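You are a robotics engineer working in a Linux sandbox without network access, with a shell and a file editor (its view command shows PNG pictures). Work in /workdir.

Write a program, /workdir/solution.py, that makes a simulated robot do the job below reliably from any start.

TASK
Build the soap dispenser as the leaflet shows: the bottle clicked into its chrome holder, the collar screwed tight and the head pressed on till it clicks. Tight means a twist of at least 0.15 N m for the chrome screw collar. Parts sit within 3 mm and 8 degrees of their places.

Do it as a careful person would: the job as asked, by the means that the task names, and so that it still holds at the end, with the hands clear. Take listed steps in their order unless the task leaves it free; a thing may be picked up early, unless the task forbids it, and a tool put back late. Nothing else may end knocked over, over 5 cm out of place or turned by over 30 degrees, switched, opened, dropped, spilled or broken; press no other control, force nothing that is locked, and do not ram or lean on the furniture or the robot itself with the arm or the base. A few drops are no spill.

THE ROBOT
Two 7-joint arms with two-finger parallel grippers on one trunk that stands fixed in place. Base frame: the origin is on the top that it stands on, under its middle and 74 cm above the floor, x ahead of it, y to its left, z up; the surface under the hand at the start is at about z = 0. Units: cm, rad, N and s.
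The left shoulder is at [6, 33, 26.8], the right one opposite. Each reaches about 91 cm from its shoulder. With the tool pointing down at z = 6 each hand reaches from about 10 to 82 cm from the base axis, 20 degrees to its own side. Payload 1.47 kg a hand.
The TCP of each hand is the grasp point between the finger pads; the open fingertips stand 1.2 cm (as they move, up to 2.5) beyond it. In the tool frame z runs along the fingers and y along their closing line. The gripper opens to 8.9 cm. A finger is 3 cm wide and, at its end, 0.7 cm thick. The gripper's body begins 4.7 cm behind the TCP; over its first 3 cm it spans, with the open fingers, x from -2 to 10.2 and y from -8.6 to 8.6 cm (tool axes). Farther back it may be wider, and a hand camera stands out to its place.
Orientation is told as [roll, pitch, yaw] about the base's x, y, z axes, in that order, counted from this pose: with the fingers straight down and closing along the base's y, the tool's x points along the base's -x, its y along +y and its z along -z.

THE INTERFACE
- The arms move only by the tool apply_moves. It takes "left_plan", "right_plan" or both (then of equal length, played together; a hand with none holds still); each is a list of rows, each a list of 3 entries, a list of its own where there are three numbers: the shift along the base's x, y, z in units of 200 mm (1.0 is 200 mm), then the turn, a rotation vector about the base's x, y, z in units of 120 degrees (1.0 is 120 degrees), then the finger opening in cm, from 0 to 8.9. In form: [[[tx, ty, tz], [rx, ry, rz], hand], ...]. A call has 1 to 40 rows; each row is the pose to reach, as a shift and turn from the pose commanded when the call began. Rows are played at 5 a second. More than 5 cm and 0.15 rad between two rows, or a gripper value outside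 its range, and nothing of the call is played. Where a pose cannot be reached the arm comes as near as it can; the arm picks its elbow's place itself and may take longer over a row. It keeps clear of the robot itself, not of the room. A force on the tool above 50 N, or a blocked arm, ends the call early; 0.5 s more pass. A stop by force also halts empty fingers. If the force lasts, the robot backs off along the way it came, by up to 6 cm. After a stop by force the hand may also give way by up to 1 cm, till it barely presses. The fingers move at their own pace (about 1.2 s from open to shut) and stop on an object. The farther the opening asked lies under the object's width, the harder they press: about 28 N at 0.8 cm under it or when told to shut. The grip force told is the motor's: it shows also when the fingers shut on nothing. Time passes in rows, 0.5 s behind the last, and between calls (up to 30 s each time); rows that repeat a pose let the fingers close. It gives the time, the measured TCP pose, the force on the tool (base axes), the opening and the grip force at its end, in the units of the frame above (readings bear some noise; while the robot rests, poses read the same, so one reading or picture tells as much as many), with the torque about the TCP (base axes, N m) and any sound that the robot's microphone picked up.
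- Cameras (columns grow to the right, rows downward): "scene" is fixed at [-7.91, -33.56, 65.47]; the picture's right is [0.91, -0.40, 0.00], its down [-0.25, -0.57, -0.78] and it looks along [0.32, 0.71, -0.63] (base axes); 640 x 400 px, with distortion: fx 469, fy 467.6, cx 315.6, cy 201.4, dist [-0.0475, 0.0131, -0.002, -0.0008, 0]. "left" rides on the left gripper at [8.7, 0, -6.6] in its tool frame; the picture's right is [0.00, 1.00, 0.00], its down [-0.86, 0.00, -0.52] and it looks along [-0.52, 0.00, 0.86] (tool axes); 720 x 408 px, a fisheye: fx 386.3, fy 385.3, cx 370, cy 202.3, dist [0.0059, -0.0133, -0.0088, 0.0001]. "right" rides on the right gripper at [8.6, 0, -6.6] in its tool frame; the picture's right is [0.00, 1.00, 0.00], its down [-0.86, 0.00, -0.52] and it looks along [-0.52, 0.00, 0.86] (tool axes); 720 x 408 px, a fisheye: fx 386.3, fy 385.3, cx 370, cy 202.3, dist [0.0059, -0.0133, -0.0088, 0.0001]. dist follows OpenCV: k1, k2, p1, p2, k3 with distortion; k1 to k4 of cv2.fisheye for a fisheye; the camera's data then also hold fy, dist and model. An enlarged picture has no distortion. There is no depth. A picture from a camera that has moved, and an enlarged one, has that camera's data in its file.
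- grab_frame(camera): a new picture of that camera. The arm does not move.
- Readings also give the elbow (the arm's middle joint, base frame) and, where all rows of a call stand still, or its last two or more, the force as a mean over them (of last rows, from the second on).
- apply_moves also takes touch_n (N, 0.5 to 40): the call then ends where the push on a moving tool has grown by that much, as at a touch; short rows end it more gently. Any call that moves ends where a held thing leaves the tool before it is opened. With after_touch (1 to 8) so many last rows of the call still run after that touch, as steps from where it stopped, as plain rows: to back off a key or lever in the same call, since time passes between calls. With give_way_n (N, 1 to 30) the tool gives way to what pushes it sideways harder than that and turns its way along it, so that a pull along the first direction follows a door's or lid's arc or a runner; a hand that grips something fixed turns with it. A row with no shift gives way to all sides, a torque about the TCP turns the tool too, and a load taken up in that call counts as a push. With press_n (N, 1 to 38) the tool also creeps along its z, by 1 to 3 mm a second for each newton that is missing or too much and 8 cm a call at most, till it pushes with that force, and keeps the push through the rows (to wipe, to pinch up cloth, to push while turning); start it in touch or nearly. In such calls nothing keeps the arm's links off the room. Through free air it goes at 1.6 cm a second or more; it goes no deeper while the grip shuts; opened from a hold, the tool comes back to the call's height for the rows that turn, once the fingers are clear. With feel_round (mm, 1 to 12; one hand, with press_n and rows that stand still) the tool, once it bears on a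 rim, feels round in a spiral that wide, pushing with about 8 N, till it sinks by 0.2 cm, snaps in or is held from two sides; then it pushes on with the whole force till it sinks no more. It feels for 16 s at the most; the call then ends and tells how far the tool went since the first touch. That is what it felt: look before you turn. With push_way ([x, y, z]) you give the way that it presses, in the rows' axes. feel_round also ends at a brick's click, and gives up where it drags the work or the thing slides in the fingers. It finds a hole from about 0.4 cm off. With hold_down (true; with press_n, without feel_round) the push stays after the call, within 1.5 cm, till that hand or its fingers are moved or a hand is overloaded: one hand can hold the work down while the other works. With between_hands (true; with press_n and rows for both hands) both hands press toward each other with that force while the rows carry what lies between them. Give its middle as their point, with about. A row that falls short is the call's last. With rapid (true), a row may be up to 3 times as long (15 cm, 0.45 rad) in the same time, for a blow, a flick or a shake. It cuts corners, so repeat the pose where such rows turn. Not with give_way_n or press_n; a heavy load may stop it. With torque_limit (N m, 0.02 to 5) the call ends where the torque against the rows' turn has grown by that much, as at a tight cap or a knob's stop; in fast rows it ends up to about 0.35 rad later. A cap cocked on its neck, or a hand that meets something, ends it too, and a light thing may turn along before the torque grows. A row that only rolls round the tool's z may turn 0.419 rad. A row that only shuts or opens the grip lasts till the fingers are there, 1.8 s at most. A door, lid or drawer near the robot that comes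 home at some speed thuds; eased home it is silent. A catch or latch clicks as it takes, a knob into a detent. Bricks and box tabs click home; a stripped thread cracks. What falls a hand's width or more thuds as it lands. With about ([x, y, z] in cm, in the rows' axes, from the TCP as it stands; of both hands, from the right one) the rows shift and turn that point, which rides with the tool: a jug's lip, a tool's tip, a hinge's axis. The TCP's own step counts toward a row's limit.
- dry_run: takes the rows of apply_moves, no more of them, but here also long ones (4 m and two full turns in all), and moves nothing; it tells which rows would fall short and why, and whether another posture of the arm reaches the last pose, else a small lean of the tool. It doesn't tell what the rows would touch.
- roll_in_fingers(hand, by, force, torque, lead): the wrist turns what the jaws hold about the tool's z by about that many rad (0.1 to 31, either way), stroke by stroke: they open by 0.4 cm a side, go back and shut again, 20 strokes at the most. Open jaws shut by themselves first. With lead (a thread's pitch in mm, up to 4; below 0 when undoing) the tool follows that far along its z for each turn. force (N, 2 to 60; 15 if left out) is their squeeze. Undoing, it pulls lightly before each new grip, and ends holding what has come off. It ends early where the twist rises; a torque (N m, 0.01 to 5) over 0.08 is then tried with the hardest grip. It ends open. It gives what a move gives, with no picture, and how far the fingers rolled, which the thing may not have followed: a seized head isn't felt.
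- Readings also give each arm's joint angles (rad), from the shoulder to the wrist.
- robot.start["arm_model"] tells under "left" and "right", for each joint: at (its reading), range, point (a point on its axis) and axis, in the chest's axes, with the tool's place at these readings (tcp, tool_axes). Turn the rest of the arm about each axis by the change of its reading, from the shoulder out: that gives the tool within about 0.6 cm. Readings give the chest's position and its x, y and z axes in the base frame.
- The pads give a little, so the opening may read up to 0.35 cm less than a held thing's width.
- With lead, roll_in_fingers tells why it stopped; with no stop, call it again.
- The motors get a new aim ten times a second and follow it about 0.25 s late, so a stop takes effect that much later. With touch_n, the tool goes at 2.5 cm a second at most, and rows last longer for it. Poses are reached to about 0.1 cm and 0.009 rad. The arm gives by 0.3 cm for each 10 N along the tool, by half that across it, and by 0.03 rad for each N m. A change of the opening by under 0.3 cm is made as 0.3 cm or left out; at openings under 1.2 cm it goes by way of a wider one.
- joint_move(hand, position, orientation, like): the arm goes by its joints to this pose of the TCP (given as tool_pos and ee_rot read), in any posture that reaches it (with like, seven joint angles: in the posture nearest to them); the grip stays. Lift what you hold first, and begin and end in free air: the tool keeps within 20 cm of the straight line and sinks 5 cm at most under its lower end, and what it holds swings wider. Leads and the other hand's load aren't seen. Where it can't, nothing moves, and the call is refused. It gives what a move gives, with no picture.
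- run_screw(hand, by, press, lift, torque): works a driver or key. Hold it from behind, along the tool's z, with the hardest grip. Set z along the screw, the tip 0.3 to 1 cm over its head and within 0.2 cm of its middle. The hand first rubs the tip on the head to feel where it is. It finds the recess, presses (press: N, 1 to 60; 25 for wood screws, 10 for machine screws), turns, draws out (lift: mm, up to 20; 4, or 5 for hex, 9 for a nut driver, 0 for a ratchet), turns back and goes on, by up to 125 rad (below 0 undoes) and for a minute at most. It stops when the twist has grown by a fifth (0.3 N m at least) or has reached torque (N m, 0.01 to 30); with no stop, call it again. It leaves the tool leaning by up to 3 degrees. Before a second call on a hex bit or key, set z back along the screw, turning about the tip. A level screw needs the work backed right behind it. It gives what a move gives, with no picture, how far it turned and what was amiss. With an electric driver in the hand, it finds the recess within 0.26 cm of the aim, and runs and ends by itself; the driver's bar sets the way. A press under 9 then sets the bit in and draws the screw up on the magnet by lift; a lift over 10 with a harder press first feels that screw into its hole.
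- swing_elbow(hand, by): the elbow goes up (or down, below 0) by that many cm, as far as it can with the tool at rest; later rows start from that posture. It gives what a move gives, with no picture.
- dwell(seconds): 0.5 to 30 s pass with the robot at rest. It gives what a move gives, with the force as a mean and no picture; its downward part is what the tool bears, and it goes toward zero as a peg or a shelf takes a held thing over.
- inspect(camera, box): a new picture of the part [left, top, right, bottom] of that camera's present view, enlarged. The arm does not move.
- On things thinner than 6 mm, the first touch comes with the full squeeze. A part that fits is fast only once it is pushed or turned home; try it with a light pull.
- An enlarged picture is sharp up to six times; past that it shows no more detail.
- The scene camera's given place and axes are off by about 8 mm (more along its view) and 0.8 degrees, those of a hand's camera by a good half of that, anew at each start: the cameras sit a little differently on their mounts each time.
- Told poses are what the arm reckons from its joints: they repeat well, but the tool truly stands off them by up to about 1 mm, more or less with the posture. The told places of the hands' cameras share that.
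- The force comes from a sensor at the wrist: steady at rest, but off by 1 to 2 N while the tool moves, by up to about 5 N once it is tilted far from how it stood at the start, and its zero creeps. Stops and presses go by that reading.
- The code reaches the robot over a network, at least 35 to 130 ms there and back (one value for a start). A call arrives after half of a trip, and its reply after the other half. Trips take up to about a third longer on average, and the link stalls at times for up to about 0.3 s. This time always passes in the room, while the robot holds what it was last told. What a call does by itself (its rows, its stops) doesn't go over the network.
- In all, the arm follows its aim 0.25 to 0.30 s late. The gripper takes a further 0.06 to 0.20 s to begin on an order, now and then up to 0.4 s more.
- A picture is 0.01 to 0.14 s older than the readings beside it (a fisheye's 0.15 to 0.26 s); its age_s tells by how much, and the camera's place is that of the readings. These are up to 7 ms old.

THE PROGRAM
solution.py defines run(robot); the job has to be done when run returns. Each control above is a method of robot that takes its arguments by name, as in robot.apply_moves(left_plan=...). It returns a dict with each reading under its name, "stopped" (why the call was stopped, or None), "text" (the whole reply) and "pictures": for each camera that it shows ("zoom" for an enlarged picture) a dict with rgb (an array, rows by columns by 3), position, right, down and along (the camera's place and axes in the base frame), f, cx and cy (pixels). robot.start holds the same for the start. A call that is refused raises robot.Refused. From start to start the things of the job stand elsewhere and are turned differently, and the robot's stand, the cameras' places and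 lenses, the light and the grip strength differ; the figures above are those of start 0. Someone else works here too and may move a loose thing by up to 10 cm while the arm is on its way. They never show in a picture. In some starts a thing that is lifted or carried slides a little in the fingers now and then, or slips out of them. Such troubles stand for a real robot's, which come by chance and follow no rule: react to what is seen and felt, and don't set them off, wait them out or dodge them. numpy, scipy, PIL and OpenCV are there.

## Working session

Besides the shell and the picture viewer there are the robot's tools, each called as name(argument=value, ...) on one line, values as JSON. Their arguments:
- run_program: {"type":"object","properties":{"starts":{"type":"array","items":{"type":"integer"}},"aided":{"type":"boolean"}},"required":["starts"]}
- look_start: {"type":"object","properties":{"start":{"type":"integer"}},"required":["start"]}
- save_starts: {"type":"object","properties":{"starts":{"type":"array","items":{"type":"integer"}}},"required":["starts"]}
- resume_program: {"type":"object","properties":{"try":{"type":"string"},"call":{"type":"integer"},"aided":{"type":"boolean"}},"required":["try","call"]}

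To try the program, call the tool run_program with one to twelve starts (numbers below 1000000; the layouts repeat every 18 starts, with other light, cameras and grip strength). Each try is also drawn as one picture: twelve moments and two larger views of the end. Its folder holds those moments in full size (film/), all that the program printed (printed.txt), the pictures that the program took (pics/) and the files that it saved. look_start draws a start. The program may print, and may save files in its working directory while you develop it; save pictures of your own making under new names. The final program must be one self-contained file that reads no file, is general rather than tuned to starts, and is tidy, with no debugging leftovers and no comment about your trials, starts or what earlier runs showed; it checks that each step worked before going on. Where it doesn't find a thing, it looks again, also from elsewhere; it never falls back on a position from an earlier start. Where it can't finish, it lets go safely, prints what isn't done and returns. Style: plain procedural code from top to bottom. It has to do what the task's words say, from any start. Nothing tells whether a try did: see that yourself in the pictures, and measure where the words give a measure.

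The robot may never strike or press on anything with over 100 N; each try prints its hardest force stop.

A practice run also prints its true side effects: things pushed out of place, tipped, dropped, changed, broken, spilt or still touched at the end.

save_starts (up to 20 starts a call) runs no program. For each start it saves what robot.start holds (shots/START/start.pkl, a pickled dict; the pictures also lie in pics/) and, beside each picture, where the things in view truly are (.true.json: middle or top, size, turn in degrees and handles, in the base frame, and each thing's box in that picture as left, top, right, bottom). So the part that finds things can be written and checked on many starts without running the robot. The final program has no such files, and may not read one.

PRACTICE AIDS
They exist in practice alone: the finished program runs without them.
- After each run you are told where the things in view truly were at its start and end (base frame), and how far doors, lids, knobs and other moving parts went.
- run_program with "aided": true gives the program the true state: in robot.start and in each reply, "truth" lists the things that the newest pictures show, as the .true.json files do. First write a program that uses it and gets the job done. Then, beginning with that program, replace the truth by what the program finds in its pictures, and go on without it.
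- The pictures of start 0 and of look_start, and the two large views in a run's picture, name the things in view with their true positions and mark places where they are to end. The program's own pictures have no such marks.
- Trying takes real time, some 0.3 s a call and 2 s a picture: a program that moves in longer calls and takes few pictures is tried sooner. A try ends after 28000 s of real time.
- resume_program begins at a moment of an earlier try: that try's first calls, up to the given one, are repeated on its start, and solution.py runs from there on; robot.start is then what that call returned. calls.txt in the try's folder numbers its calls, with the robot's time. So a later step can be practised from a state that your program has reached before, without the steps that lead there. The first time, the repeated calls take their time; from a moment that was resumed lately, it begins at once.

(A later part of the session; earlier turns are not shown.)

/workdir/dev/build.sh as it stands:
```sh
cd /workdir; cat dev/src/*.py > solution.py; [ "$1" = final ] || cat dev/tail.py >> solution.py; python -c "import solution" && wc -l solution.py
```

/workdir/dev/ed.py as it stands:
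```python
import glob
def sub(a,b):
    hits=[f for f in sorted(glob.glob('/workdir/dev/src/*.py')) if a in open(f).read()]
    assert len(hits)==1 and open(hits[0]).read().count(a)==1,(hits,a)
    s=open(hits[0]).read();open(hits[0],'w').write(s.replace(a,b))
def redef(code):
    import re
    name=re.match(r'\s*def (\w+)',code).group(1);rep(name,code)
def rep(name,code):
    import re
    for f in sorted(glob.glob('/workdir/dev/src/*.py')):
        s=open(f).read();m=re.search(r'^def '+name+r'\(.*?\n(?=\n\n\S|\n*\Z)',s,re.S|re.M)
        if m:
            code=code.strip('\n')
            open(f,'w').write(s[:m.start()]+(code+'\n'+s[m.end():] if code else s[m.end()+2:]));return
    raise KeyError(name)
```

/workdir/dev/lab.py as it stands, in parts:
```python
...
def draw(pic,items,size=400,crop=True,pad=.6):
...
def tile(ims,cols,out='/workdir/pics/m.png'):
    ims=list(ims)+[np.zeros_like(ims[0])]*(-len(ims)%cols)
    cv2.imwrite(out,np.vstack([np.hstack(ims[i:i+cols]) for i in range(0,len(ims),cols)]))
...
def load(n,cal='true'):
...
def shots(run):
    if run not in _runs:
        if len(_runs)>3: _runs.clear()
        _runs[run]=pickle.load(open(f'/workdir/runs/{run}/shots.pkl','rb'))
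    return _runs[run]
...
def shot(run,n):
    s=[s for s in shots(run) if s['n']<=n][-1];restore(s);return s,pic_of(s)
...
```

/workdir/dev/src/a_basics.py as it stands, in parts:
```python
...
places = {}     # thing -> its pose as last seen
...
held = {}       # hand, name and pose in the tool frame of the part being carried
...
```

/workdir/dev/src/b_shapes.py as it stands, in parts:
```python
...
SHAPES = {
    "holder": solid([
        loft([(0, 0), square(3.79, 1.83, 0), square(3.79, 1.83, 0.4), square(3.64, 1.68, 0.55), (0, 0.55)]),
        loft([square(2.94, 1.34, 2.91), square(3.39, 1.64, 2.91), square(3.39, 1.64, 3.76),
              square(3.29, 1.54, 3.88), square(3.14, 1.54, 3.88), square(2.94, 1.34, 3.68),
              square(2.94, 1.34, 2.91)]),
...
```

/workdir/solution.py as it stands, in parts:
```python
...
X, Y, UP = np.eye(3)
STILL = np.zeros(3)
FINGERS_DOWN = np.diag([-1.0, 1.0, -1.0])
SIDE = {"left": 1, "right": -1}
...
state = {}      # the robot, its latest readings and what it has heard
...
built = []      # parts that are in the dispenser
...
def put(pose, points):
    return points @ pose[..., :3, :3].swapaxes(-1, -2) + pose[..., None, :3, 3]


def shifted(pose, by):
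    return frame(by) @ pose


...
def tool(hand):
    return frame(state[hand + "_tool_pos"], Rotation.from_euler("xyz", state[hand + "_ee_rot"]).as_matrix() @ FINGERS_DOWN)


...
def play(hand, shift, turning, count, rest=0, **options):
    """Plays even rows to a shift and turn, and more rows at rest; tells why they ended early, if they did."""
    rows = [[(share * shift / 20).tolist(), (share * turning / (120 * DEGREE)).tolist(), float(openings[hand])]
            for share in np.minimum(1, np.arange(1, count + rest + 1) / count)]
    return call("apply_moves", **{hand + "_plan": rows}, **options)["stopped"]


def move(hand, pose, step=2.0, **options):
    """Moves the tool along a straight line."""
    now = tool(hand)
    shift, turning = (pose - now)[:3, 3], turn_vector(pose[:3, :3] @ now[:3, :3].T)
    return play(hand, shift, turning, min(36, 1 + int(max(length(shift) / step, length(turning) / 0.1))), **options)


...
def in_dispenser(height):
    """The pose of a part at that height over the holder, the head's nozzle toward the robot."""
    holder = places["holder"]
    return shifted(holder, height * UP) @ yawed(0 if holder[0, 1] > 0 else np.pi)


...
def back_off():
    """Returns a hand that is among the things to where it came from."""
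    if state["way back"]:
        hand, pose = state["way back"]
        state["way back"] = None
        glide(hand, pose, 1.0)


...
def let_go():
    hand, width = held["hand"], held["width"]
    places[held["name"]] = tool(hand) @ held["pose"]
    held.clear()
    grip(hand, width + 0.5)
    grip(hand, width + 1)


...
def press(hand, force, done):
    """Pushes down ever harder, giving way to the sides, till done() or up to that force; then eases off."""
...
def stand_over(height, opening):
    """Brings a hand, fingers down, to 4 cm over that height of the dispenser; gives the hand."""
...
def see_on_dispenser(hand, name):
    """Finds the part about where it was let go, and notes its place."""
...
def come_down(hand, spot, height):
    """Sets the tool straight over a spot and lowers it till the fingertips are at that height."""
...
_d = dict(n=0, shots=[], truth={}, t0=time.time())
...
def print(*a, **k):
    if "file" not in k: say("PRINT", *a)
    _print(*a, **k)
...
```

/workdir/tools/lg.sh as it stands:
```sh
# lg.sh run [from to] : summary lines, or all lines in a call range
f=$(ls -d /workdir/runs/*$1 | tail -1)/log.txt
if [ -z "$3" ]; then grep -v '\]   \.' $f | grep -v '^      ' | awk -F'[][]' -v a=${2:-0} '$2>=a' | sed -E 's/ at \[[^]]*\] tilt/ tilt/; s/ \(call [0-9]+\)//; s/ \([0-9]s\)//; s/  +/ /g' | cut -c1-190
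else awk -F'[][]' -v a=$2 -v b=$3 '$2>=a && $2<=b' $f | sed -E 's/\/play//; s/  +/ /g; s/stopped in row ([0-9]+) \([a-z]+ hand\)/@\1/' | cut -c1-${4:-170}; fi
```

```bash
cd /workdir; cat dev/lab.py; cat /tmp/t.py /tmp/p3.py /tmp/p4.py /tmp/s3.py /tmp/both.sh; ls runs | tail -20; ls shots
```

```text
import glob,pickle,time,sys,os,json
for f in sorted(glob.glob('/workdir/dev/src/*.py')): exec(compile(open(f).read(),f,'exec'))
np.set_printoptions(precision=3,suppress=True,linewidth=200)
M0=frame([8.65,0,-6.62],turn([-0.4252,-0.4252,1.5277]))
def topic(s):
    h=s['hand'];st=s['state']
    p=prepared(s,h,frame(st[h+'_tool_pos'],Rotation.from_euler('xyz',st[h+'_ee_rot']).as_matrix()@FINGERS_DOWN),st[h+'_opening']);p['tag']=s['tag'];return p
def draw(pic,items,size=400,crop=True,pad=.6):
    U=[]
    for shape,T in items:
        P=edge_offsets(pic,shape,to_camera(pic)@T,.1)[0];U.append(pixels(pic,P))
    uv=np.vstack(U)
    c,r=((uv.max(0)+uv.min(0))/2,(uv.max(0)-uv.min(0)).max()*pad) if crop and len(uv) else (np.array([360,360]),360)
    k=size/2/r
    im=cv2.warpAffine(pic['rgb'][:,:,::-1],np.array([[k,0,size/2-k*c[0]],[0,k,size/2-k*c[1]]]),(size,size),flags=cv2.INTER_CUBIC)
    for p in (uv-c)*k+size/2: cv2.circle(im,tuple(np.round(p*16).astype(int)),8,(0,0,255),-1,cv2.LINE_AA,4)
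    return im
def tile(ims,cols,out='/workdir/pics/m.png'):
    ims=list(ims)+[np.zeros_like(ims[0])]*(-len(ims)%cols)
    cv2.imwrite(out,np.vstack([np.hstack(ims[i:i+cols]) for i in range(0,len(ims),cols)]))
def layout(n):
    d=glob.glob(f'/workdir/runs/02[89]_start{n}')[0];S=pickle.load(open(d+'/shots.pkl','rb'));T={}
    for s in S:
        for t in s['state']['truth']: T[t['name'].split()[-1]+('L' if 'bag' in t['name'] and t['centre'][1]>0 else '')]=t
    return S,T,pickle.load(open(d+'/start.pkl','rb'))
def fingercal(pics):
    h=pics[0]['hand'];sh=[finger_shape(p['opening']) for p in pics]
    f=lambda x:[(p,s,inverse(nudged(M0,x))) for p,s in zip(pics,sh)]
    x=adjust(f,[.5]*3+[.01]*3,[1.2,1.2,.9,.9,.6,.6,.4,.4,.3,.2,.2,.1,.1,.05,.05,.03,.03]);mounts[h]=nudged(M0,x)
    q=[]
    for p,s,T in f(x):
        o,w=edge_offsets(p,s,T,.06)[2:];q.append(np.mean(w*(abs(o)<.55)))
    return x,np.array(q)
def truecal(P,T):
    h=P[0]['hand'];F=[P[1]]+P[-2:];fit_mount(h,F);m=mounts[h];items=[]
    for nm in ('seal','collar'):
        T0=frame([*T[nm]['centre'][:2],0])
        for p in P[:3]:
            p=dict(p,depth=p['depth'].copy());cover_hand(p)
            if matches(p,SHAPES[nm],to_camera(p)@T0[None],.2)[1][0]>.95:
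                T1=climb(lambda a,b:likeness(nm,a,[p],b),T0,[.3,.3,0,0,0,0],.5)
                T1=fit(nm,T1,[p],[1,1,0,0,0,0]);c=to_camera(p);a,b=(c@T1)[:3,3],(c@T0)[:3,3];items.append(np.cross(unit(a),unit(b)))
    if not items: return 0
    w=m[:3,:3]@(np.mean(items,0)*[1,1,0])*1.25
    piv=frame([1,0,1.5]);m=piv@frame(axes=turn(w))@inverse(piv)@m
    mounts[h]=m
    return len(items)
def load(n,cal='true'):
    S,T,st=layout(n)
    for t in st['truth']:
        if 'leaflet' in t['name']: T['leaflet']=t
    P=[topic(s) for s in S if s['tag']=='survey']
    if cal=='true': mounts.update(pickle.load(open('/workdir/dev/mounts.pkl','rb'))[n])
    else:
        for h in SIDE:
            Q=[s for s in S if s['hand']==h and s['tag']!='wide'];fit_mount(h,[topic(s) for s in [Q[1]]+Q[-2:]])
    for p in P: cover_hand(p)
    return P,T,st
def err(nm,pose,T):
    if nm not in T: return pose[:2,3].round(1)
    sh=SHAPES[nm]['points'];c=put(pose,((sh.max(0)+sh.min(0))/2)[None])[0]
    return round(float(length(c-T[nm]['centre'])),2)
def scene(n,upto=None):
    st=pickle.load(open(glob.glob(f'/workdir/runs/02[89]_start{n}')[0]+'/start.pkl','rb'));state.update(st)
    pl,state['bags'],state['room']=pickle.load(open(f'/workdir/dev/pl/{n}.pkl','rb'));places.clear();places.update(pl)
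    state['parked']={h:postures(h,parking(h)[None])[0][0] for h in SIDE}
    for h in SIDE: state[h+'_joint angles']=state['parked'][h]
    for nm in PARTS[:PARTS.index(upto)] if upto else (): places[nm]=in_dispenser(HEIGHTS[nm][2])
def topmap(n=None,size=480,extra=()):
    im=np.full((size,size,3),255,np.uint8);c=places['holder'][:2,3];k=size/76
    uv=lambda P:np.c_[size/2-(P[:,1]-c[1])*k,size/2-(P[:,0]-c[0])*k].astype(int)
    col=dict(holder=(0,0,0),bottle=(200,200,0),seal=(255,0,0),chamber=(0,0,255),ball=(0,0,0),spring=(255,0,255),piston=(0,160,0),collar=(120,120,120),head=(0,140,255),board=(100,170,220),leaflet=(200,200,200),stand=(90,60,60))
    for nm in sorted(places,key=lambda a:a in PARTS):
        for p in uv(put(places[nm],SHAPES[nm]['skin'])): cv2.circle(im,tuple(p.tolist()),0,col[nm],-1)
    for p in uv(state['bags']): cv2.circle(im,tuple(p.tolist()),3,(0,80,160),-1)
    for P in extra:
        for p in uv(P): cv2.circle(im,tuple(p.tolist()),1,(0,200,0),-1)
    cv2.putText(im,str(n),(5,20),0,.7,(0,0,0),2);cv2.rectangle(im,(0,0),(size-1,size-1),(0,0,0));return im
_runs={}
def shots(run):
    if run not in _runs:
        if len(_runs)>3: _runs.clear()
        _runs[run]=pickle.load(open(f'/workdir/runs/{run}/shots.pkl','rb'))
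    return _runs[run]
def restore(s):
    for g,k in ((places,'places'),(held,'held'),(mounts,'mounts'),(state,'state'),(taken,'taken'),(openings,'openings')): g.clear();g.update(s[k])
    built[:]=s['built']
def pic_of(s):
    return prepared(dict(rgb=cv2.imdecode(s['png'],1),f=s['f'],cx=s['cx'],cy=s['cy']),s['hand'],s['tool'],s['opening'])
def shot(run,n):
    s=[s for s in shots(run) if s['n']<=n][-1];restore(s);return s,pic_of(s)
def close2(run,n,name):
    S=[s for s in shots(run) if s['n']<=n][-2:];restore(S[-1]);P=[]
    for s in S:
        p=cover_hand(pic_of(s))
        if held: cover(p, put(inverse(mounts[s['hand']]) @ held["pose"], SHAPES[held["name"]]["faces"]), 15)
        P.append(p)
    for other in set(places)-{name,held.get('name')}: cover_thing(P,other)
    return S[-1],P
exec(open('/workdir/dev/lab.py').read())
L=likeness
def likeness(*a):
    global last;last=L(*a);return last
for run in ('030_start8','030_start13'):
  for s in shots(run):
    if 'measure_load' in s['who'] and s['n']<336:
        s,p=shot(run,s['n']);look=lambda *a:p;t=time.time();measure_load();nm=held['name'];T=p['tool']@held['pose'];tr=s['truth'][nm]
        print(s['n'],nm,last.round(2),(middle_of(nm,T)-tr['centre']).round(2),np.degrees(tilt(T)).round(1),tr['tilt'],round(time.time()-t,1))
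exec(open('/workdir/dev/lab.py').read())
in_reach=lambda *a,**k:True
from collections import Counter
def why(name,goals,free,band):
    balls = {hand: obstacles(hand, name) for hand in SIDE}
    rows = grasps(name, band, goals, free,obstacles(None, name));c=Counter(rows=len(rows))
    for hand in SIDE if rows else ():
        angles, strain = postures(hand, np.array([row[1] for row in rows]))
        for (m,pose,grasp),a,s in list(zip(rows,angles,strain))[:150]:
            if s==np.inf: c[hand+' ik']+=1;continue
            if robot_gaps(hand, a[None], band[2]+1, balls[hand])[0] < 0.06: c[hand+' gap']+=1;continue
            if not way_out(hand, name, band[2]+1, pose, a, grasp, balls[hand]): c[hand+' way']+=1;continue
            if landing(hand, name, band[2]+1, grasp, goals, balls[hand])[0]==np.inf: c[hand+' land']+=1;continue
            c[hand+' ok']+=1
    return dict(c)
if __name__=='__main__':
  for n,upto,nm in ((0,'chamber','chamber'),(1,None,'chamber'),(1,'spring','spring'),(14,'chamber','chamber'),(16,'chamber','chamber'),(16,None,'chamber')):
    scene(n,upto);b=state['bags'];state['bags']=b[length(b[:,:2]-places['board'][:2,3])>15]
    print(n,nm,places[nm][:3,2:].T.round(2).tolist(),[why(nm,free_places(nm),-9,b) for b in BANDS[nm]])
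__name__='x';exec(open('/tmp/p3.py').read())
for nm in PARTS[1:]:
    for d in RESTS[nm]:
        scene(13,nm);spot=middle_of(nm,free_places(nm)[0])*[1,1,0]
        places[nm]=shifted(yawed(-2.0)@resting(nm,d),spot);t=time.time()
        p=plan_grasp(nm,BANDS[nm][0],equal_poses(nm,in_dispenser(HEIGHTS[nm][1])),FREE_END[nm])
        print(nm,d,spot,p and (p['hand'],float(round(p["merit"],2)),np.degrees(np.arctan2(p['grasp'][0,2],-p['grasp'][2,2])).round()),round(time.time()-t),flush=True)
exec(open('/workdir/dev/lab.py').read())
MT=pickle.load(open('/workdir/dev/mounts.pkl','rb'))
for n in map(int,sys.argv[1:]):
    S,T,st=layout(n);t=time.time()
    for x in st['truth']:
        if 'leaflet' in x['name']: T['leaflet']=x
    P=[topic(s) for s in S if s['tag']=='survey'];F=[]
    for h in SIDE:
        Q=[s for s in S if s['hand']==h and s['tag']!='wide'];f=[topic(s) for s in Q[-3:]];fit_mount(h,f);F+=f
    d=lambda:[(turn_vector(mounts[h][:3,:3]@MT[n][h][:3,:3].T)[:2]*1000).round().astype(int).tolist() for h in SIDE]
    d0=d()
    for p in P: cover_hand(p)
    places.clear();places['stand']=EYE
    read_survey(P,F)
    print(n,d0,d(),' '.join(f'{k[:2]} {err(k,places[k],T) if k in places else None}' for k in RESTS if k!='holder'),round(time.time()-t),flush=True)
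    pickle.dump((dict(places),state['bags'],state['room']),open(f'/workdir/dev/pl/{n}.pkl','wb'))
export OMP_NUM_THREADS=1 OPENBLAS_NUM_THREADS=1
python $1 0 1 2 3 4 5 6 7 8 > /tmp/o1 2>&1 & python $1 9 10 11 12 13 14 15 16 17 > /tmp/o2 2>&1; wait; tail -qn ${2:-12} /tmp/o1 /tmp/o2
028_start4
028_start5
028_start6
028_start7
028_start8
029_start10
029_start11
029_start12
029_start13
029_start14
029_start15
029_start16
029_start17
029_start9
030_start13
030_start8
031_start10
031_start13
031_start6
031_start8
0
1
10
1015
11
12
13
14
15
16
17
18
19
2
25
3
37
4
5
6
7
8
9
```

```bash
cd /workdir; bash tools/lg.sh 031_start13; ls runs/031_start13
```

```text
[17] fit_mount left 0.47
[30] fit_mount right 0.53
[30] survey 
[40] plan_grasp bottle goalz 0.6 right pitch 60 width 5.8 merit 1.64 at [ 44.86 -33.76 3.89] way [0. 0. 8.]
[46] find_near score 0.38 bottle tilt 90.0 | TRUE [43.9, -32.4, 2.9] tilt 90 yaw -80.0 err [-0.03 0.03 -0.01]
[51] close_in bottle True last score [0.59]
[55] measure_load scores [0.43 0.45] in tool [-0.7 -0.01 1.46] bottle tilt 90.0 | TRUE [44.0, -32.4, 11.0] tilt 90 yaw 29.0 err [-0.01 -0.04 0.02]
[62] aim score [0.4] spot [ 29.98 -18.99 0. ] holder tilt 0.0
[64] measure_load scores [0.45 0.45] in tool [-0.69 -0.01 1.45] bottle tilt 0.1 | TRUE [30.0, -19.1, 13.6] tilt 0 yaw 90.0 err [ 0.06 0.03 -0. ]
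[68] lower bottle True bottom [ 30. -19.02 0.66]
[78] see_on_dispenser score [0.34] bottle tilt 3.0 | TRUE [30.0, -19.0, 6.3] tilt 0 yaw 90.0 err [ 0.03 -0.01 -0.01]
[93] press_on top 11.88 sounds ['snap']
[93] build_in ===== bottle DONE t=161.3 real=225 sounds ['snap'] (41s)
[103] plan_grasp seal goalz 11.7 right pitch 0 width 3.8 merit 2.03 at [ 44.92 -19.13 2.8 ] way [0. 0. 8.]
[109] find_near score 0.52 seal tilt 0.0 | TRUE [45.0, -19.1, 0.5] tilt 0 yaw 166.0 err [ 0. 0.08 -0.05]
[111] MOVED seal [45.0, -19.1, 0.5] -> [37.0, -24.8, 0.5] since call 110
[114] close_in seal False last score [0.]
[125] plan_grasp seal goalz 11.7 right pitch 0 width 3.8 merit 2.03 at [ 45. -19.02 2.8 ] way [0. 0. 8.]
[130] find_near score 0.56 seal tilt 0.0 | TRUE [37.0, -24.8, 0.5] tilt 0 yaw 166.0 err [-0.02 -0.05 -0.05]
[130] close_in seal False last score [0.56]
[140] plan_grasp seal goalz 11.7 right pitch 0 width 3.8 merit 2.02 at [ 36.98 -24.85 2.8 ] way [0. 0. 8.]
[145] find_near score 0.62 seal tilt 0.0 | TRUE [37.0, -24.8, 0.5] tilt 0 yaw 166.0 err [-0.08 -0.11 -0.05]
[150] close_in seal True last score [0.49]
[154] measure_load scores [0.52 0.52] in tool [0.03 0. 2.3 ] seal tilt 0.1 | TRUE [36.9, -24.9, 8.5] tilt 0 yaw 166.0 err [ 0.02 -0.05 0.03]
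[161] aim score [0.35] spot [ 29.92 -19.16 0. ] holder tilt 0.0
[163] measure_load scores [0.51 0.51] in tool [0.03 0. 2.29] seal tilt 0.2 | TRUE [30.0, -18.9, 16.3] tilt 0 yaw -179.0 err [-0.02 -0.06 -0.03]
[167] lower seal True bottom [ 29.9 -19.16 11.8 ]
[176] see_on_dispenser score [0.56] seal tilt 4.0 | TRUE [29.9, -19.1, 12.2] tilt 5 yaw -177.0 err [-0.09 -0.05 -0.09]
[189] press_on top 12.20 sounds ['snap']
[189] build_in ===== seal DONE t=252.7 real=340 sounds ['snap'] (11s)
[199] plan_grasp chamber goalz 6.1 right pitch 70 width 2.22 merit 1.42 at [ 37.81 -54.82 3.16] way [0. 0. 8.]
[205] find_near score 0.68 chamber tilt 83.0 | TRUE [40.9, -53.8, 1.0] tilt 83 yaw 88.0 err [-0.04 0. 0.05]
[210] close_in chamber True last score [0.5]
[214] measure_load scores [0.39 0.42] in tool [-2.55 -0.02 2.9 ] chamber tilt 82.6 | TRUE [40.9, -53.8, 9.0] tilt 83 yaw 89.0 err [ 0.02 -0.05 -0.03]
[221] aim score [0.51] spot [ 29.98 -19.02 0. ] seal tilt 0.0 | TRUE [30.0, -19.0, 11.8] tilt 0 yaw -177.0 err [-0.02 -0.02 -0.02]
[223] measure_load scores [0.47 0.47] in tool [-2.55 -0.02 2.91] chamber tilt 0.2 | TRUE [29.9, -19.1, 21.5] tilt 0 yaw -27.0 err [-0. -0.02 0.06]
[227] lower chamber True bottom [ 30.03 -19.08 6.2 ]
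[237] see_on_dispenser score [0.54] chamber tilt 0.4 | TRUE [30.0, -19.0, 7.0] tilt 0 yaw -20.0 err [ 0.09 -0.04 -0.07]
[249] press_on top 12.47 sounds ['snap']
[249] build_in ===== chamber DONE t=330.4 real=462 sounds ['snap']
[259] plan_grasp ball goalz 12.6 left pitch 0 width 1.1 merit 1.93 at [ 29.55 -32.03 4.48] way [0. 0. 8.]
[266] find_near score 0.48 ball tilt 0.0 | TRUE [29.6, -32.0, 2.5] tilt 0 yaw -90.0 err [-0.05 0.02 -0.05]
[271] close_in ball True last score [0.58]
[275] measure_load scores [0.39 0.4 ] in tool [0.04 0. 2.11] ball tilt 0.5 | TRUE [29.5, -32.0, 10.4] tilt 1 yaw -90.0 err [ 0.02 -0.01 -0.01]
[281] aim score [0.55] spot [ 29.99 -18.96 0. ] chamber tilt 0.0 | TRUE [30.0, -19.0, 7.0] tilt 0 yaw -20.0 err [-0.01 0.04 0. ]
[283] measure_load scores [0.46 0.46] in tool [0.03 0. 2.12] ball tilt 14.3 | TRUE [30.0, -19.2, 17.1] tilt 0 yaw -90.0 err [-0.03 0.03 -0.06]
[287] lower ball True bottom [ 30.03 -18.96 12.73]
[295] build_in ===== ball DONE t=382.6 real=514 sounds ['snap']
[305] plan_grasp spring goalz 11.7 left pitch 0 width 1.58 merit 1.67 at [ 15.55 -16.12 3.39] way [0. 0. 8.]
[312] find_near score 0.48 spring tilt 0.0 | TRUE [15.5, -16.1, 1.3] tilt 0 yaw 60.0 err [-0.07 0.08 -0.05]
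[317] close_in spring True last score [0.45]
[321] measure_load scores [0.29 0.44] in tool [0.17 0.02 2.13] spring tilt 8.6 | TRUE [15.5, -16.2, 9.4] tilt 0 yaw 60.0 err [ 0.02 -0.02 -0.06]
[321] PRINT Trying again: the spring cannot be brought to its place as it is held
[322] measure_load scores [0.46 0.41] in tool [0.16 0.03 2.13] spring tilt 8.6 | TRUE [15.5, -16.2, 9.4] tilt 0 yaw 60.0 err [ 0.01 -0.01 -0.06]
[326] measure_load scores [0.44 0.42] in tool [0.17 0.03 2.13] spring tilt 0.1 | TRUE [26.0, 0.9, 6.0] tilt 9 yaw 104.0 err [-0. -0.03 -0.08]
[341] plan_grasp spring goalz 11.7 left pitch 0 width 1.58 merit 1.70 at [26.03 0.76 3.47] way [0. 0. 8.]
[346] find_near score 0.52 spring tilt 0.0 | TRUE [26.2, 0.7, 1.3] tilt 0 yaw 105.0 err [-0.06 0.03 -0.05]
[351] close_in spring True last score [0.5]
[355] measure_load scores [0.26 0.4 ] in tool [-0.22 -0.01 2.43] spring tilt 6.3 | TRUE [26.1, 0.8, 9.3] tilt 1 yaw 105.0 err [-0.1 0.14 -0.32]
[362] aim score [0.52] spot [ 29.93 -19. 0. ] chamber tilt 0.0 | TRUE [30.0, -19.0, 7.0] tilt 0 yaw -20.0 err [-0.07 0. -0.03]
[364] measure_load scores [0.49 0.49] in tool [-0.22 -0.01 2.43] spring tilt 0.2 | TRUE [30.0, -19.4, 18.0] tilt 6 yaw 89.0 err [-0.08 0.21 -0.28]
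[368] lower spring True bottom [ 29.9 -19. 12.02]
[375] build_in ===== spring DONE t=475.9 real=617 sounds ['snap']
[385] plan_grasp piston goalz 10.5 right pitch 0 width 1.0 merit 2.22 at [ 34.14 -34.86 5.8 ] way [0. 0. 8.] (14s)
[391] find_near score 0.42 piston tilt 0.0 | TRUE [34.2, -34.8, 4.2] tilt 0 yaw -90.0 err [-0.07 -0.01 0. ]
[396] close_in piston True last score [0.48]
[400] measure_load scores [0.32 0.32] in tool [0.05 0.02 1.62] piston tilt 0.4 | TRUE [34.2, -34.9, 12.3] tilt 1 yaw -89.0 err [-0.01 0.03 -0.04]
[406] aim score [0.37] spot [ 29.94 -19.08 0. ] chamber tilt 0.0 | TRUE [30.0, -19.1, 7.0] tilt 0 yaw -20.0 err [-0.06 0.02 0.02]
[408] measure_load scores [0.35 0.35] in tool [0.06 0.01 1.61] piston tilt 0.3 | TRUE [30.0, -19.1, 19.8] tilt 0 yaw -45.0 err [-0.04 0.01 -0.01]
[417] lower piston True bottom [ 29.92 -19.1 10.59]
[426] see_on_dispenser score [0.3] piston tilt 0.6 | TRUE [29.9, -19.1, 14.0] tilt 0 yaw -45.0 err [-0.04 -0.05 -0.16]
[426] build_in ===== piston DONE t=541.7 real=721 sounds ['snap'] (17s)
[437] plan_grasp collar goalz 10.9 left pitch 0 width 4.55 merit 1.87 at [37.53 12.21 2.84] way [0. 0. 8.]
[443] find_near score 0.53 collar tilt 0.0 | TRUE [37.5, 12.3, 1.7] tilt 0 yaw 46.0 err [-0.12 0.04 -0. ]
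[448] close_in collar True last score [0.46]
[452] measure_load scores [0.42 0.41] in tool [ 0.08 -0. 1.2 ] collar tilt 0.6 | TRUE [37.5, 12.2, 9.7] tilt 0 yaw 46.0 err [-0.06 0.06 -0.01]
[458] aim score [0.22] spot [ 29.78 -18.97 0. ] piston tilt 1.7 | TRUE [29.9, -19.1, 14.0] tilt 0 yaw -45.0 err [-0.05 0.07 -0.23]
[460] measure_load scores [0.35 0.35] in tool [ 0.07 -0. 1.21] collar tilt 0.3 | TRUE [29.9, -19.2, 23.1] tilt 1 yaw 2.0 err [-0.07 -0.01 -0.07]
[476] lower collar True bottom [ 29.92 -18.93 11.05]
[487] see_on_dispenser score [0.39] collar tilt 0.7 | TRUE [30.0, -19.0, 12.7] tilt 0 yaw 3.0 err [-0. 0. 0.03]
[542] see_on_dispenser score [0.43] collar tilt 0.5 | TRUE [30.0, -19.0, 12.0] tilt 0 yaw -9.0 err [-0.04 -0.04 -0.07]
[542] build_in ===== collar DONE t=681.9 real=989 sounds ['snap', 'pop', 'snap', 'pop', 'snap']
[558] plan_grasp head goalz 17.1 left pitch 10 width 3.12 merit 2.13 at [ 20.09 -33.88 3.97] way [0. 0. 8.] (13s)
[565] find_near score 0.55 head tilt 0.0 | TRUE [20.0, -35.8, 1.4] tilt 0 yaw -1.0 err [-0.03 0.12 -0. ]
[570] close_in head True last score [0.56]
[574] measure_load scores [0.34 0.36] in tool [-0.22 -0. 2.69] head tilt 0.1 | TRUE [19.9, -35.7, 9.3] tilt 0 yaw -1.0 err [0.03 0. 0. ]
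[580] aim score [0.21] spot [ 29.96 -19.09 0. ] piston tilt 4.8 | TRUE [30.0, -19.0, 14.0] tilt 0 yaw -51.0 err [ 0.24 -0.15 -0.17]
[582] measure_load scores [0.25 0.27] in tool [-0.19 -0. 2.65] head tilt 0.3 | TRUE [28.3, -19.0, 22.6] tilt 0 yaw -90.0 err [ 0.01 -0.04 0.03]
[597] PRINT Trying again: the head has slipped out of the fingers
[614] survey 
[615] plan_grasp head goalz 17.1 NONE
[620] find_near score 0.45 head tilt 180.0 | TRUE [17.8, -48.8, 1.4] tilt 180 yaw 27.0 err [-0.06 -0.01 -0. ]
[621] plan_grasp head goalz 17.1 NONE
[621] plan_grasp head goalz 0.1 NONE
[621] PRINT Trying again: no hand can get at the head
[621] plan_grasp head goalz 17.1 NONE
[626] find_near score 0.40 head tilt 180.0 | TRUE [17.8, -48.8, 1.4] tilt 180 yaw 27.0 err [-0.08 0.03 -0. ]
[627] plan_grasp head goalz 17.1 NONE
[627] plan_grasp head goalz 0.1 NONE
[627] PRINT Trying again: no hand can get at the head
[627] PRINT Not done: head
[627] END cpu 140 real 1202
calls.txt
film
film.png
log.txt
pics
printed.txt
shots.pkl
solution.py
```

View /workdir/runs/031_start13/film.png

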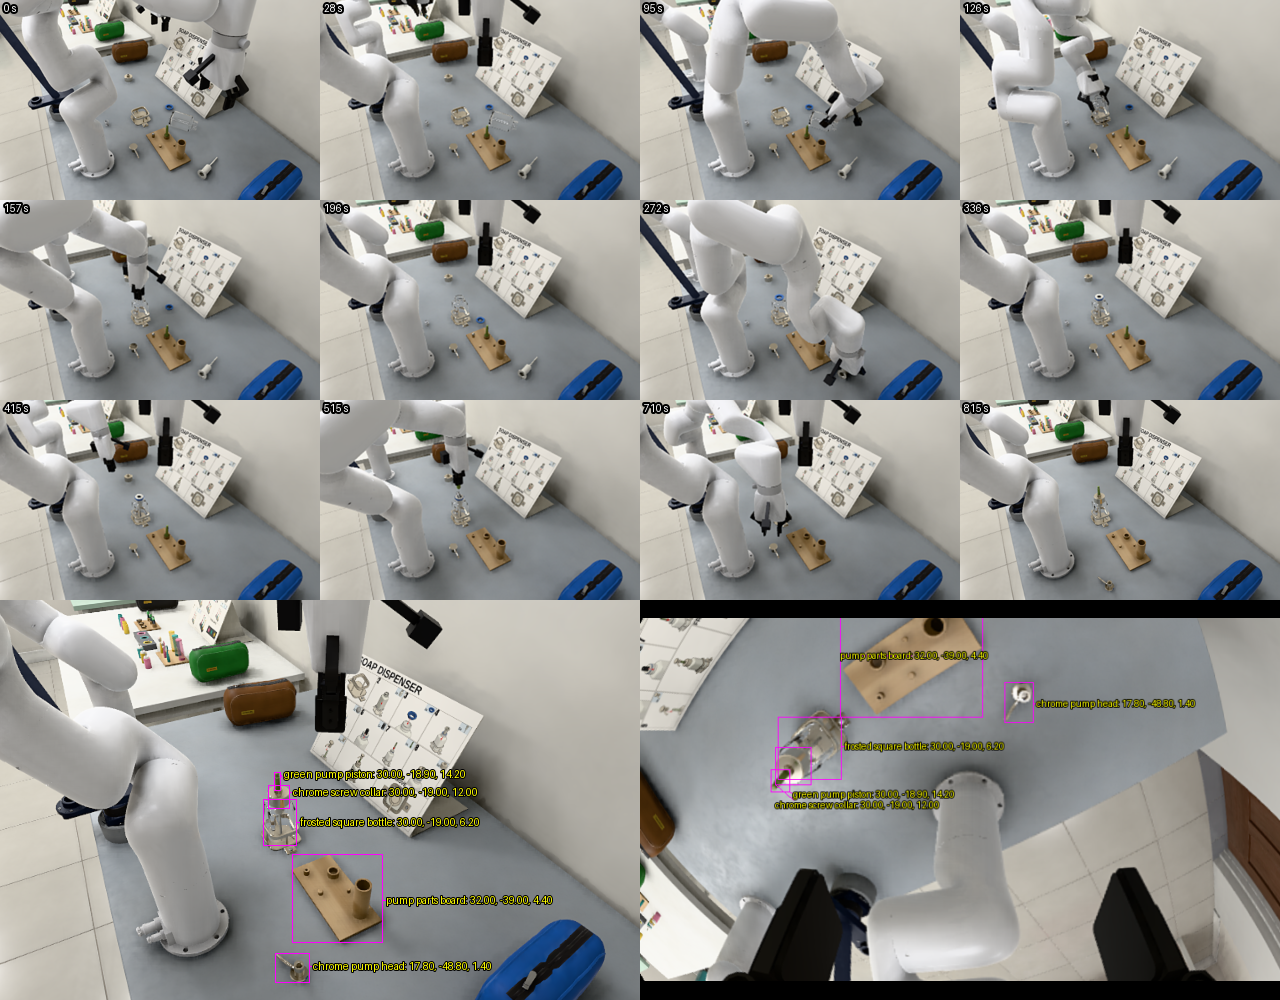

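```bash
cd /workdir; bash tools/lg.sh 031_start13 578 597 200;  bash tools/lg.sh 031_start13 78 93 200; bash tools/lg.sh 031_start13 408 420 200
```

```text
[579] . glide/move l [34.12, -23.32, 25.38] F [-0.4, 0.4, 0.2] Mz -0.02 o 3.1 17.6 
[580] aim score [0.21] spot [ 29.96 -19.09 0. ] piston at [ 30.24 -19.15 13.83] tilt 4.8 | TRUE [30.0, -19.0, 14.0] tilt 0 yaw -51.0 (call 580) err [ 0.24 -0.15 -0.17] (0s)
[581] . glide/move l [30.18, -19.16, 25.28] F [-0.3, 0.2, 0.2] Mz -0.01 o 3.1 18.2 
[582] measure_load scores [0.25 0.27] in tool [-0.19 -0. 2.65] head at [ 28.31 -19.04 22.63] tilt 0.3 | TRUE [28.3, -19.0, 22.6] tilt 0 yaw -90.0 (call 582) err [ 0.01 -0.04 0.03] (0s)
[583] . lower/move l [30.17, -19.27, 22.93] F [-0.3, 0.2, 0.2] Mz -0.01 o 3.1 17.7 {'touch_n': 4} 
[584] . lower/move l [30.26, -19.24, 22.32] F [-0.6, 0.1, 0.1] Mz -0.01 o 3.1 17.2 {'touch_n': 4} 
[585] . lower/move l [30.13, -19.21, 21.82] F [-0.1, 0.3, 0.3] Mz 0.0 o 3.1 17.8 {'touch_n': 4} 
[586] . lower/move l [30.22, -19.24, 21.32] F [-0.4, 0.6, 1.6] Mz 0.0 o 3.1 17.4 {'touch_n': 3} 
[587] . lower/press l [30.24, -19.26, 21.27] F [-0.6, 0.6, 3.0] Mz 0.0 o 3.1 17.6 {'press_n': 3} 
[588] . lower/press l [30.29, -19.29, 21.25] F [-0.5, 0.2, 6.8] Mz 0.0 o 3.1 17.8 {'press_n': 8} 
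[589] . lower/press l [30.39, -19.37, 21.13] F [0.2, 0.6, 12.1] Mz 0.0 o 3.1 17.7 {'press_n': 13} 
[590] . lower/press l [30.47, -19.48, 20.67] F [1.2, 1.0, 16.1] Mz 0.0 o 3.02 18.0 {'press_n': 18} 
[591] . lower/press l [30.49, -19.55, 20.08] F [1.2, -0.6, 18.7] Mz -0.03 o 3.02 17.6 {'press_n': 23} 
[592] . lower/press l [30.45, -19.5, 18.13] F [-0.2, 0.2, 15.5] Mz 0.0 o 3.02 15.8 {'press_n': 28} HEARD snap
[593] . lower/press l [30.35, -19.3, 16.7] F [-0.3, -0.4, 5.2] Mz 0.0 o 2.74 13.0 {'press_n': 23} 
[594] . lower/press l [30.31, -19.2, 15.89] F [-0.2, 0.2, -0.1] Mz -0.01 o 2.09 4.2 {'press_n': 18} @3: the held thing left the tool; the commanded p 
[595] . lower/press l [30.4, -19.44, 15.6] F [0.0, 0.6, 9.7] Mz -0.01 o 2.12 4.0 {'press_n': 13} 
[596] . lower/press l [30.37, -19.42, 15.59] F [-0.1, 0.2, 8.3] Mz -0.01 o 2.12 5.0 {'press_n': 8} 
[597] . lower/press l [30.34, -19.29, 15.58] F [-0.7, 0.9, 3.8] Mz 0.0 o 2.12 4.6 {'press_n': 3} 
[597] PRINT Trying again: the head has slipped out of the fingers
[78] see_on_dispenser score [0.34] bottle at [ 30.03 -19.01 6.29] tilt 3.0 | TRUE [30.0, -19.0, 6.3] tilt 0 yaw 90.0 (call 78) err [ 0.03 -0.01 -0.01] (1s)
[79] . glide/move r [30.04, -19.01, 18.43] F [-0.8, 0.3, 0.1] Mz -0.01 o 2.59 0.1 
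[80] . come_down/move r [29.97, -18.91, 16.13] F [-0.1, 0.2, 0.2] Mz 0.0 o 2.59 0.0 {'touch_n': 4} 
[81] . come_down/move r [29.94, -19.03, 15.55] F [-0.3, -0.1, 0.3] Mz -0.01 o 2.59 0.1 {'touch_n': 4} 
[82] . come_down/move r [29.99, -18.97, 15.16] F [-0.2, 0.1, 0.8] Mz 0.0 o 2.59 0.1 {'touch_n': 4} 
[83] . press_on/move r [30.03, -18.95, 14.52] F [-0.5, 0.4, 0.9] Mz -0.01 o 2.59 0.0 {'touch_n': 3} @9: TOUCH as 
[84] . press_on/press r [30.05, -18.94, 14.51] F [-0.2, 0.2, 2.9] Mz -0.01 o 2.59 0.3 {'press_n': 3} 
[85] . press_on/press r [30.11, -18.92, 14.51] F [-1.1, 0.1, 8.7] Mz -0.01 o 2.63 0.7 {'press_n': 8} 
[86] . press_on/press r [30.14, -18.86, 14.5] F [-0.5, -0.3, 13.3] Mz -0.01 o 2.63 1.3 {'press_n': 13} 
[87] . press_on/press r [30.22, -18.85, 14.47] F [-0.9, 0.2, 18.5] Mz -0.01 o 2.66 1.6 {'press_n': 18} 
[88] . press_on/press r [30.25, -18.69, 14.3] F [0.4, 1.6, 21.1] Mz -0.03 o 2.81 3.6 {'press_n': 23} HEARD snap
[89] . press_on/press r [30.29, -18.69, 14.41] F [1.6, -0.8, 19.7] Mz -0.01 o 2.27 1.3 {'press_n': 18} 
[90] . press_on/press r [30.2, -18.75, 14.41] F [-1.1, -0.3, 1.5] Mz 0.0 o 2.56 0.1 {'press_n': 13} @3: the held thing left the tool; the commanded 
[91] . press_on/press r [30.25, -18.71, 14.4] F [-3.9, -0.3, 9.2] Mz -0.02 o 2.59 1.4 {'press_n': 8} 
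[92] . press_on/press r [30.16, -18.74, 14.41] F [1.3, -0.3, 3.2] Mz -0.02 o 2.56 0.5 {'press_n': 3} 
[93] . glide/move r [29.91, -19.06, 18.29] F [-0.4, 0.0, -0.3] Mz 0.0 o 2.56 0.0 
[93] press_on top 11.88 sounds ['snap'] (0s)
[93] build_in ===== bottle DONE t=161.3 real=225 sounds ['snap'] (41s)
[408] measure_load scores [0.35 0.35] in tool [0.06 0.01 1.61] piston at [ 29.96 -19.09 19.79] tilt 0.3 | TRUE [30.0, -19.1, 19.8] tilt 0 yaw -45.0 (call 408) err [-0.04 0.01 -0.01] (0s)
[409] . lower/move r [29.82, -19.07, 19.54] F [-0.1, 0.1, 0.3] Mz 0.0 o 1.01 18.9 {'touch_n': 4} @5: TOUCH as 
[410] . lower/move r [29.85, -19.04, 18.34] F [0.0, 0.2, 0.2] Mz 0.0 o 1.01 19.4 {'touch_n': 4} 
[411] . lower/move r [29.93, -19.11, 17.93] F [-0.6, -0.1, 0.1] Mz 0.0 o 1.01 19.5 {'touch_n': 4} 
[412] . lower/move r [29.86, -19.06, 16.75] F [-0.5, 0.1, 1.0] Mz 0.0 o 1.01 19.2 {'touch_n': 3} @13: TOUCH as 
[413] . lower/press r [29.93, -19.06, 16.73] F [-2.0, -0.3, 5.0] Mz -0.01 o 1.01 19.1 {'press_n': 3} 
[414] . lower/press r [29.92, -19.07, 16.6] F [-0.6, 0.1, 6.5] Mz 0.0 o 1.01 19.5 {'press_n': 8} 
[415] . lower/press r [29.93, -19.07, 15.65] F [-2.5, 0.4, 6.7] Mz 0.0 o 1.01 19.5 {'press_n': 13} 
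[416] . lower/press r [29.9, -19.08, 15.59] F [-1.0, -0.5, 7.0] Mz 0.0 o 1.01 19.3 {'press_n': 8} 
[417] . lower/press r [29.83, -19.1, 15.6] F [0.6, 0.1, 2.6] Mz 0.0 o 1.01 19.4 {'press_n': 3} 
[417] lower piston True bottom [ 29.92 -19.1 10.59] (0s)
[418] . let_go/grip r [29.81, -19.1, 15.43] F [-0.2, -0.2, 0.1] Mz 0.0 o 1.48 0.1 
[419] . let_go/grip r [29.81, -19.1, 15.43] F [-0.3, -0.2, 0.2] Mz 0.0 o 1.94 0.0 
[420] . glide/move r [29.83, -19.05, 21.53] F [-0.7, 0.3, 0.2] Mz -0.01 o 2.02 0.0 
```

```bash
cd /workdir; sed -n '1,3p;584,588p' runs/031_start13/calls.txt | cut -c1-200; cat > /tmp/v.py <<'E'
exec(open('/workdir/dev/lab.py').read())
ims=[]
for run,ns in (('031_start13',(312,317,321,355)),):
    for n in ns:
        s,p=shot(run,n);T=p['tool']@held['pose'] if held else places['spring']
        ims.append(draw(p,[(SHAPES['spring'],T)],400))
for n,nm in ((574,'head'),(582,'head'),(452,'collar'),(214,'chamber')):
    s,p=shot('031_start13',n);T=p['tool']@held['pose']
    ims.append(draw(p,[(SHAPES[nm],T)],400))
tile(ims,4)
E
python /tmp/v.py
```

```text
1 4.3 s apply_moves
2 9.0 s apply_moves
3 12.6 s joint_move
584 731.3 s apply_moves
585 732.1 s apply_moves
586 733.7 s apply_moves
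587 735.5 s apply_moves
588 737.2 s apply_moves
```

View /workdir/pics/m.png

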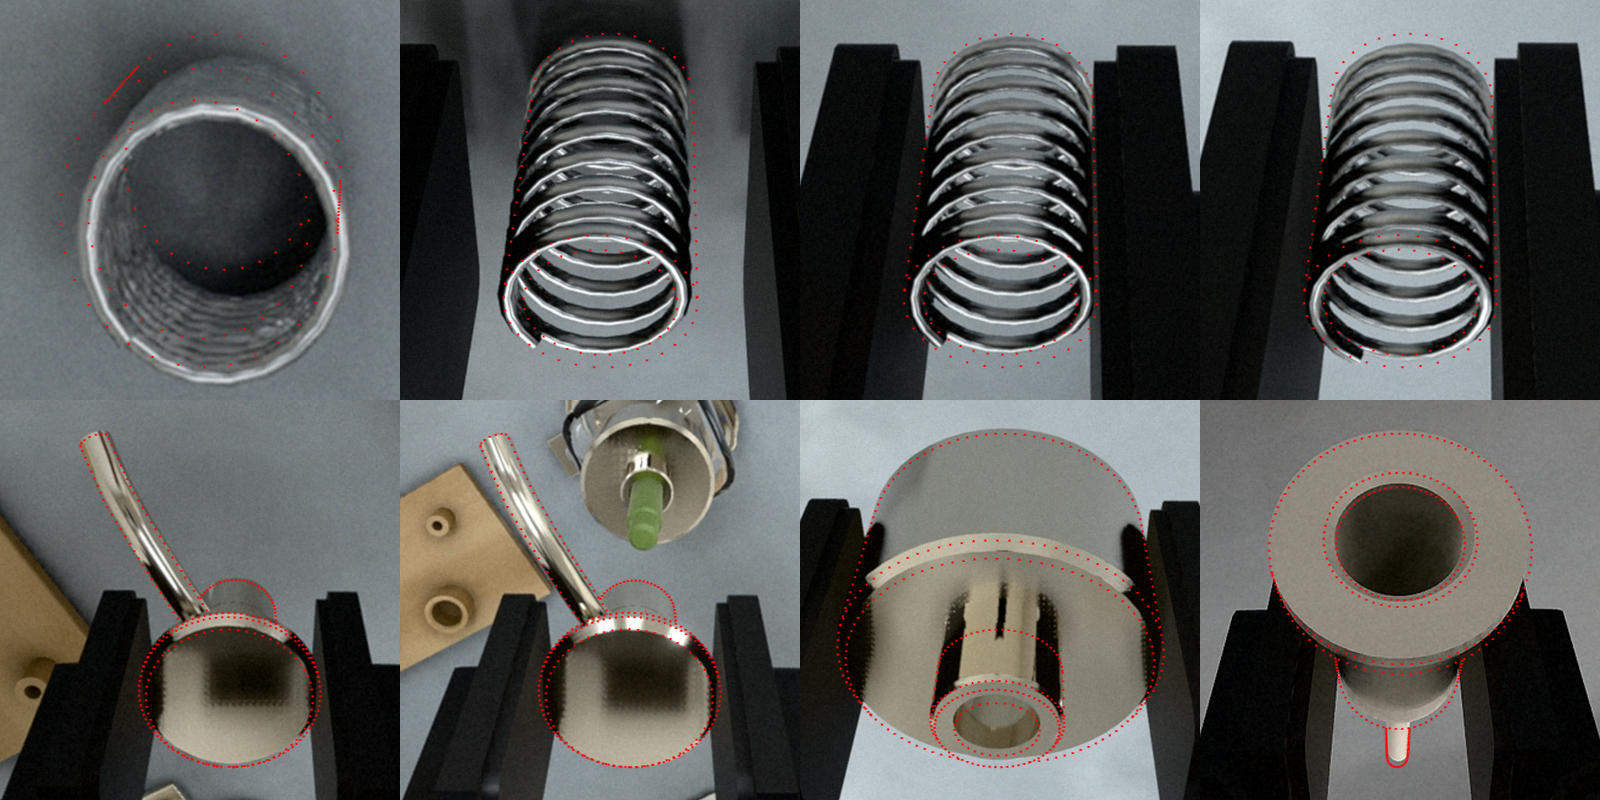

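```bash
cd /workdir; cat > tools/res.py <<'E'
# res.py RUN CALL [codefile]: solution.py that restores the knowledge of that moment, runs the code, then (unless it returns True) the job
import sys,pickle,base64,zlib,subprocess,textwrap
run,n=sys.argv[1],int(sys.argv[2])
s=[s for s in pickle.load(open(f'/workdir/runs/{run}/shots.pkl','rb')) if s['n']<=n][-1];s=dict(s);s.pop('png',None)
print('state of call',s['n'],s['who'],s['built'],s['held'].get('name'))
subprocess.run(['bash','/workdir/dev/build.sh'])
code=open(sys.argv[3]).read() if len(sys.argv)>3 else 'pass'
open('/workdir/solution.py','a').write(f'''
import base64, zlib
_begin = begin
def _first():
{textwrap.indent(code,"    ")}
class _Stop(BaseException): pass
def begin(robot):
    s = pickle.loads(zlib.decompress(base64.b64decode("{base64.b64encode(zlib.compress(pickle.dumps(s))).decode()}")))
    now = dict(robot.start)
    robot.start = dict(s["state"], pictures={{h: dict(f=386.3, cx=370, cy=202.3) for h in SIDE}})
    _begin(robot)
    state.update(s["state"]); state.update(now)
    for g, k in ((places, "places"), (held, "held"), (mounts, "mounts"), (taken, "taken"), (openings, "openings")): g.update(s[k])
    built[:] = s["built"]; _d.update(n={n}, truth=s["truth"])
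    if s.get("load"): SHAPES["load"] = s["load"]
    if _first(): raise _Stop()
_run2 = run
def run(robot):
    try: _run2(robot)
    except _Stop: pass
''')
E
cat > /tmp/e.py <<'E'
exec(open('/workdir/dev/ed.py').read())
redef('''def press(hand, force, depth, done):
    """Pushes down step by step till done(), or up to that force or depth, then eases off.

    The arm yields sideways under the load; each step makes up for that, so that nothing is levered.
    """
    start, zero = tool(hand)[:3, 3], np.array(state[hand + "_force"]) * LEVEL
    sent = gone = STILL
    for _ in range(40):
        push = state[hand + "_force"] - zero
        if done() or push[2] > force or gone[2] < -depth:
            break
        step = (0.015 * push - gone).clip(-0.12, 0.12) * LEVEL - 0.1 * UP
        if play(hand, step, STILL, 1):
            return
        sent, gone = sent + step, tool(hand)[:3, 3] - start
    play(hand, gone - sent, STILL, 5)
''')
sub('STILL = np.zeros(3)','STILL, LEVEL = np.zeros(3), X + Y')
E
python /tmp/e.py
cat > /tmp/c.py <<'E'
hand="left"
press(hand,8,0.5,lambda:False)
let_go();back_off()
hand=stand_over(20,0.0)
see_on_dispenser(hand,"head")
top=put(places["head"],2.8*UP[None])[0]
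come_down(hand,top,top[2]+0.4)
move(hand, shifted(tool(hand), -1.2 * UP), 0.1, touch_n=2)
press(hand,38,1.3,lambda:False)
back_off()
places["head"]=in_dispenser(16.27)
see_on_dispenser(hand,"head")
return True
E
python tools/res.py 031_start13 586 /tmp/c.py
```

```text
1733 solution.py
state of call 582 ['run', 'run', 'build_in', 'put_in', 'measure_load'] ['bottle', 'seal', 'chamber', 'ball', 'spring', 'piston', 'collar'] head
```

resume_program(try="031_start13", call=586, aided=true)

```text
start 13: the program ran to its end; ended at 792 s after 61 calls; force stops 0; side effects: none; picture: runs/032_start13/film.png
truly, at the start (base frame, cm): blue neck seal middle [45.0, -19.1, 0.5], turned 166.0 degrees; white pump chamber middle [40.9, -53.8, 1.0], turned 88.0 degrees; steel valve ball middle [29.6, -32.0, 2.5], turned -90.0 degrees; steel pump spring middle [15.5, -16.1, 1.3], turned 60.0 degrees; green pump piston middle [34.2, -34.8, 4.2], turned -90.0 degrees; frosted square bottle middle [43.9, -32.4, 2.9], turned -80.0 degrees; chrome screw collar middle [37.5, 12.3, 1.7], turned 46.0 degrees; chrome pump head middle [20.0, -35.8, 1.4], turned -1.0 degrees; leaflet middle [63.2, -11.5, 13.3], turned -86.0 degrees; pump parts board middle [32.0, -39.0, 4.4], turned -90.0 degrees; wash bag middle [48.4, -71.8, 6.3], turned 6.0 degrees; wash bag middle [48.5, 34.1, 6.3], turned -6.0 degrees
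truly, at the end (base frame, cm): blue neck seal middle [30.0, -19.0, 11.8], turned 179.0 degrees; white pump chamber middle [30.0, -19.0, 7.0], turned -25.0 degrees; steel valve ball middle [30.0, -19.0, 8.7], turned -113.0 degrees; steel pump spring middle [29.9, -19.0, 9.8], turned 81.0 degrees; green pump piston middle [30.0, -19.0, 14.0], turned -51.0 degrees; frosted square bottle middle [30.0, -19.0, 6.2], turned 86.0 degrees; chrome screw collar middle [30.0, -19.0, 12.0], turned -9.0 degrees; chrome pump head middle [28.3, -19.0, 17.7], turned -90.0 degrees; pump parts board middle [32.0, -39.0, 4.4], turned -90.0 degrees; leaflet middle [63.2, -11.5, 13.3], turned -86.0 degrees
```

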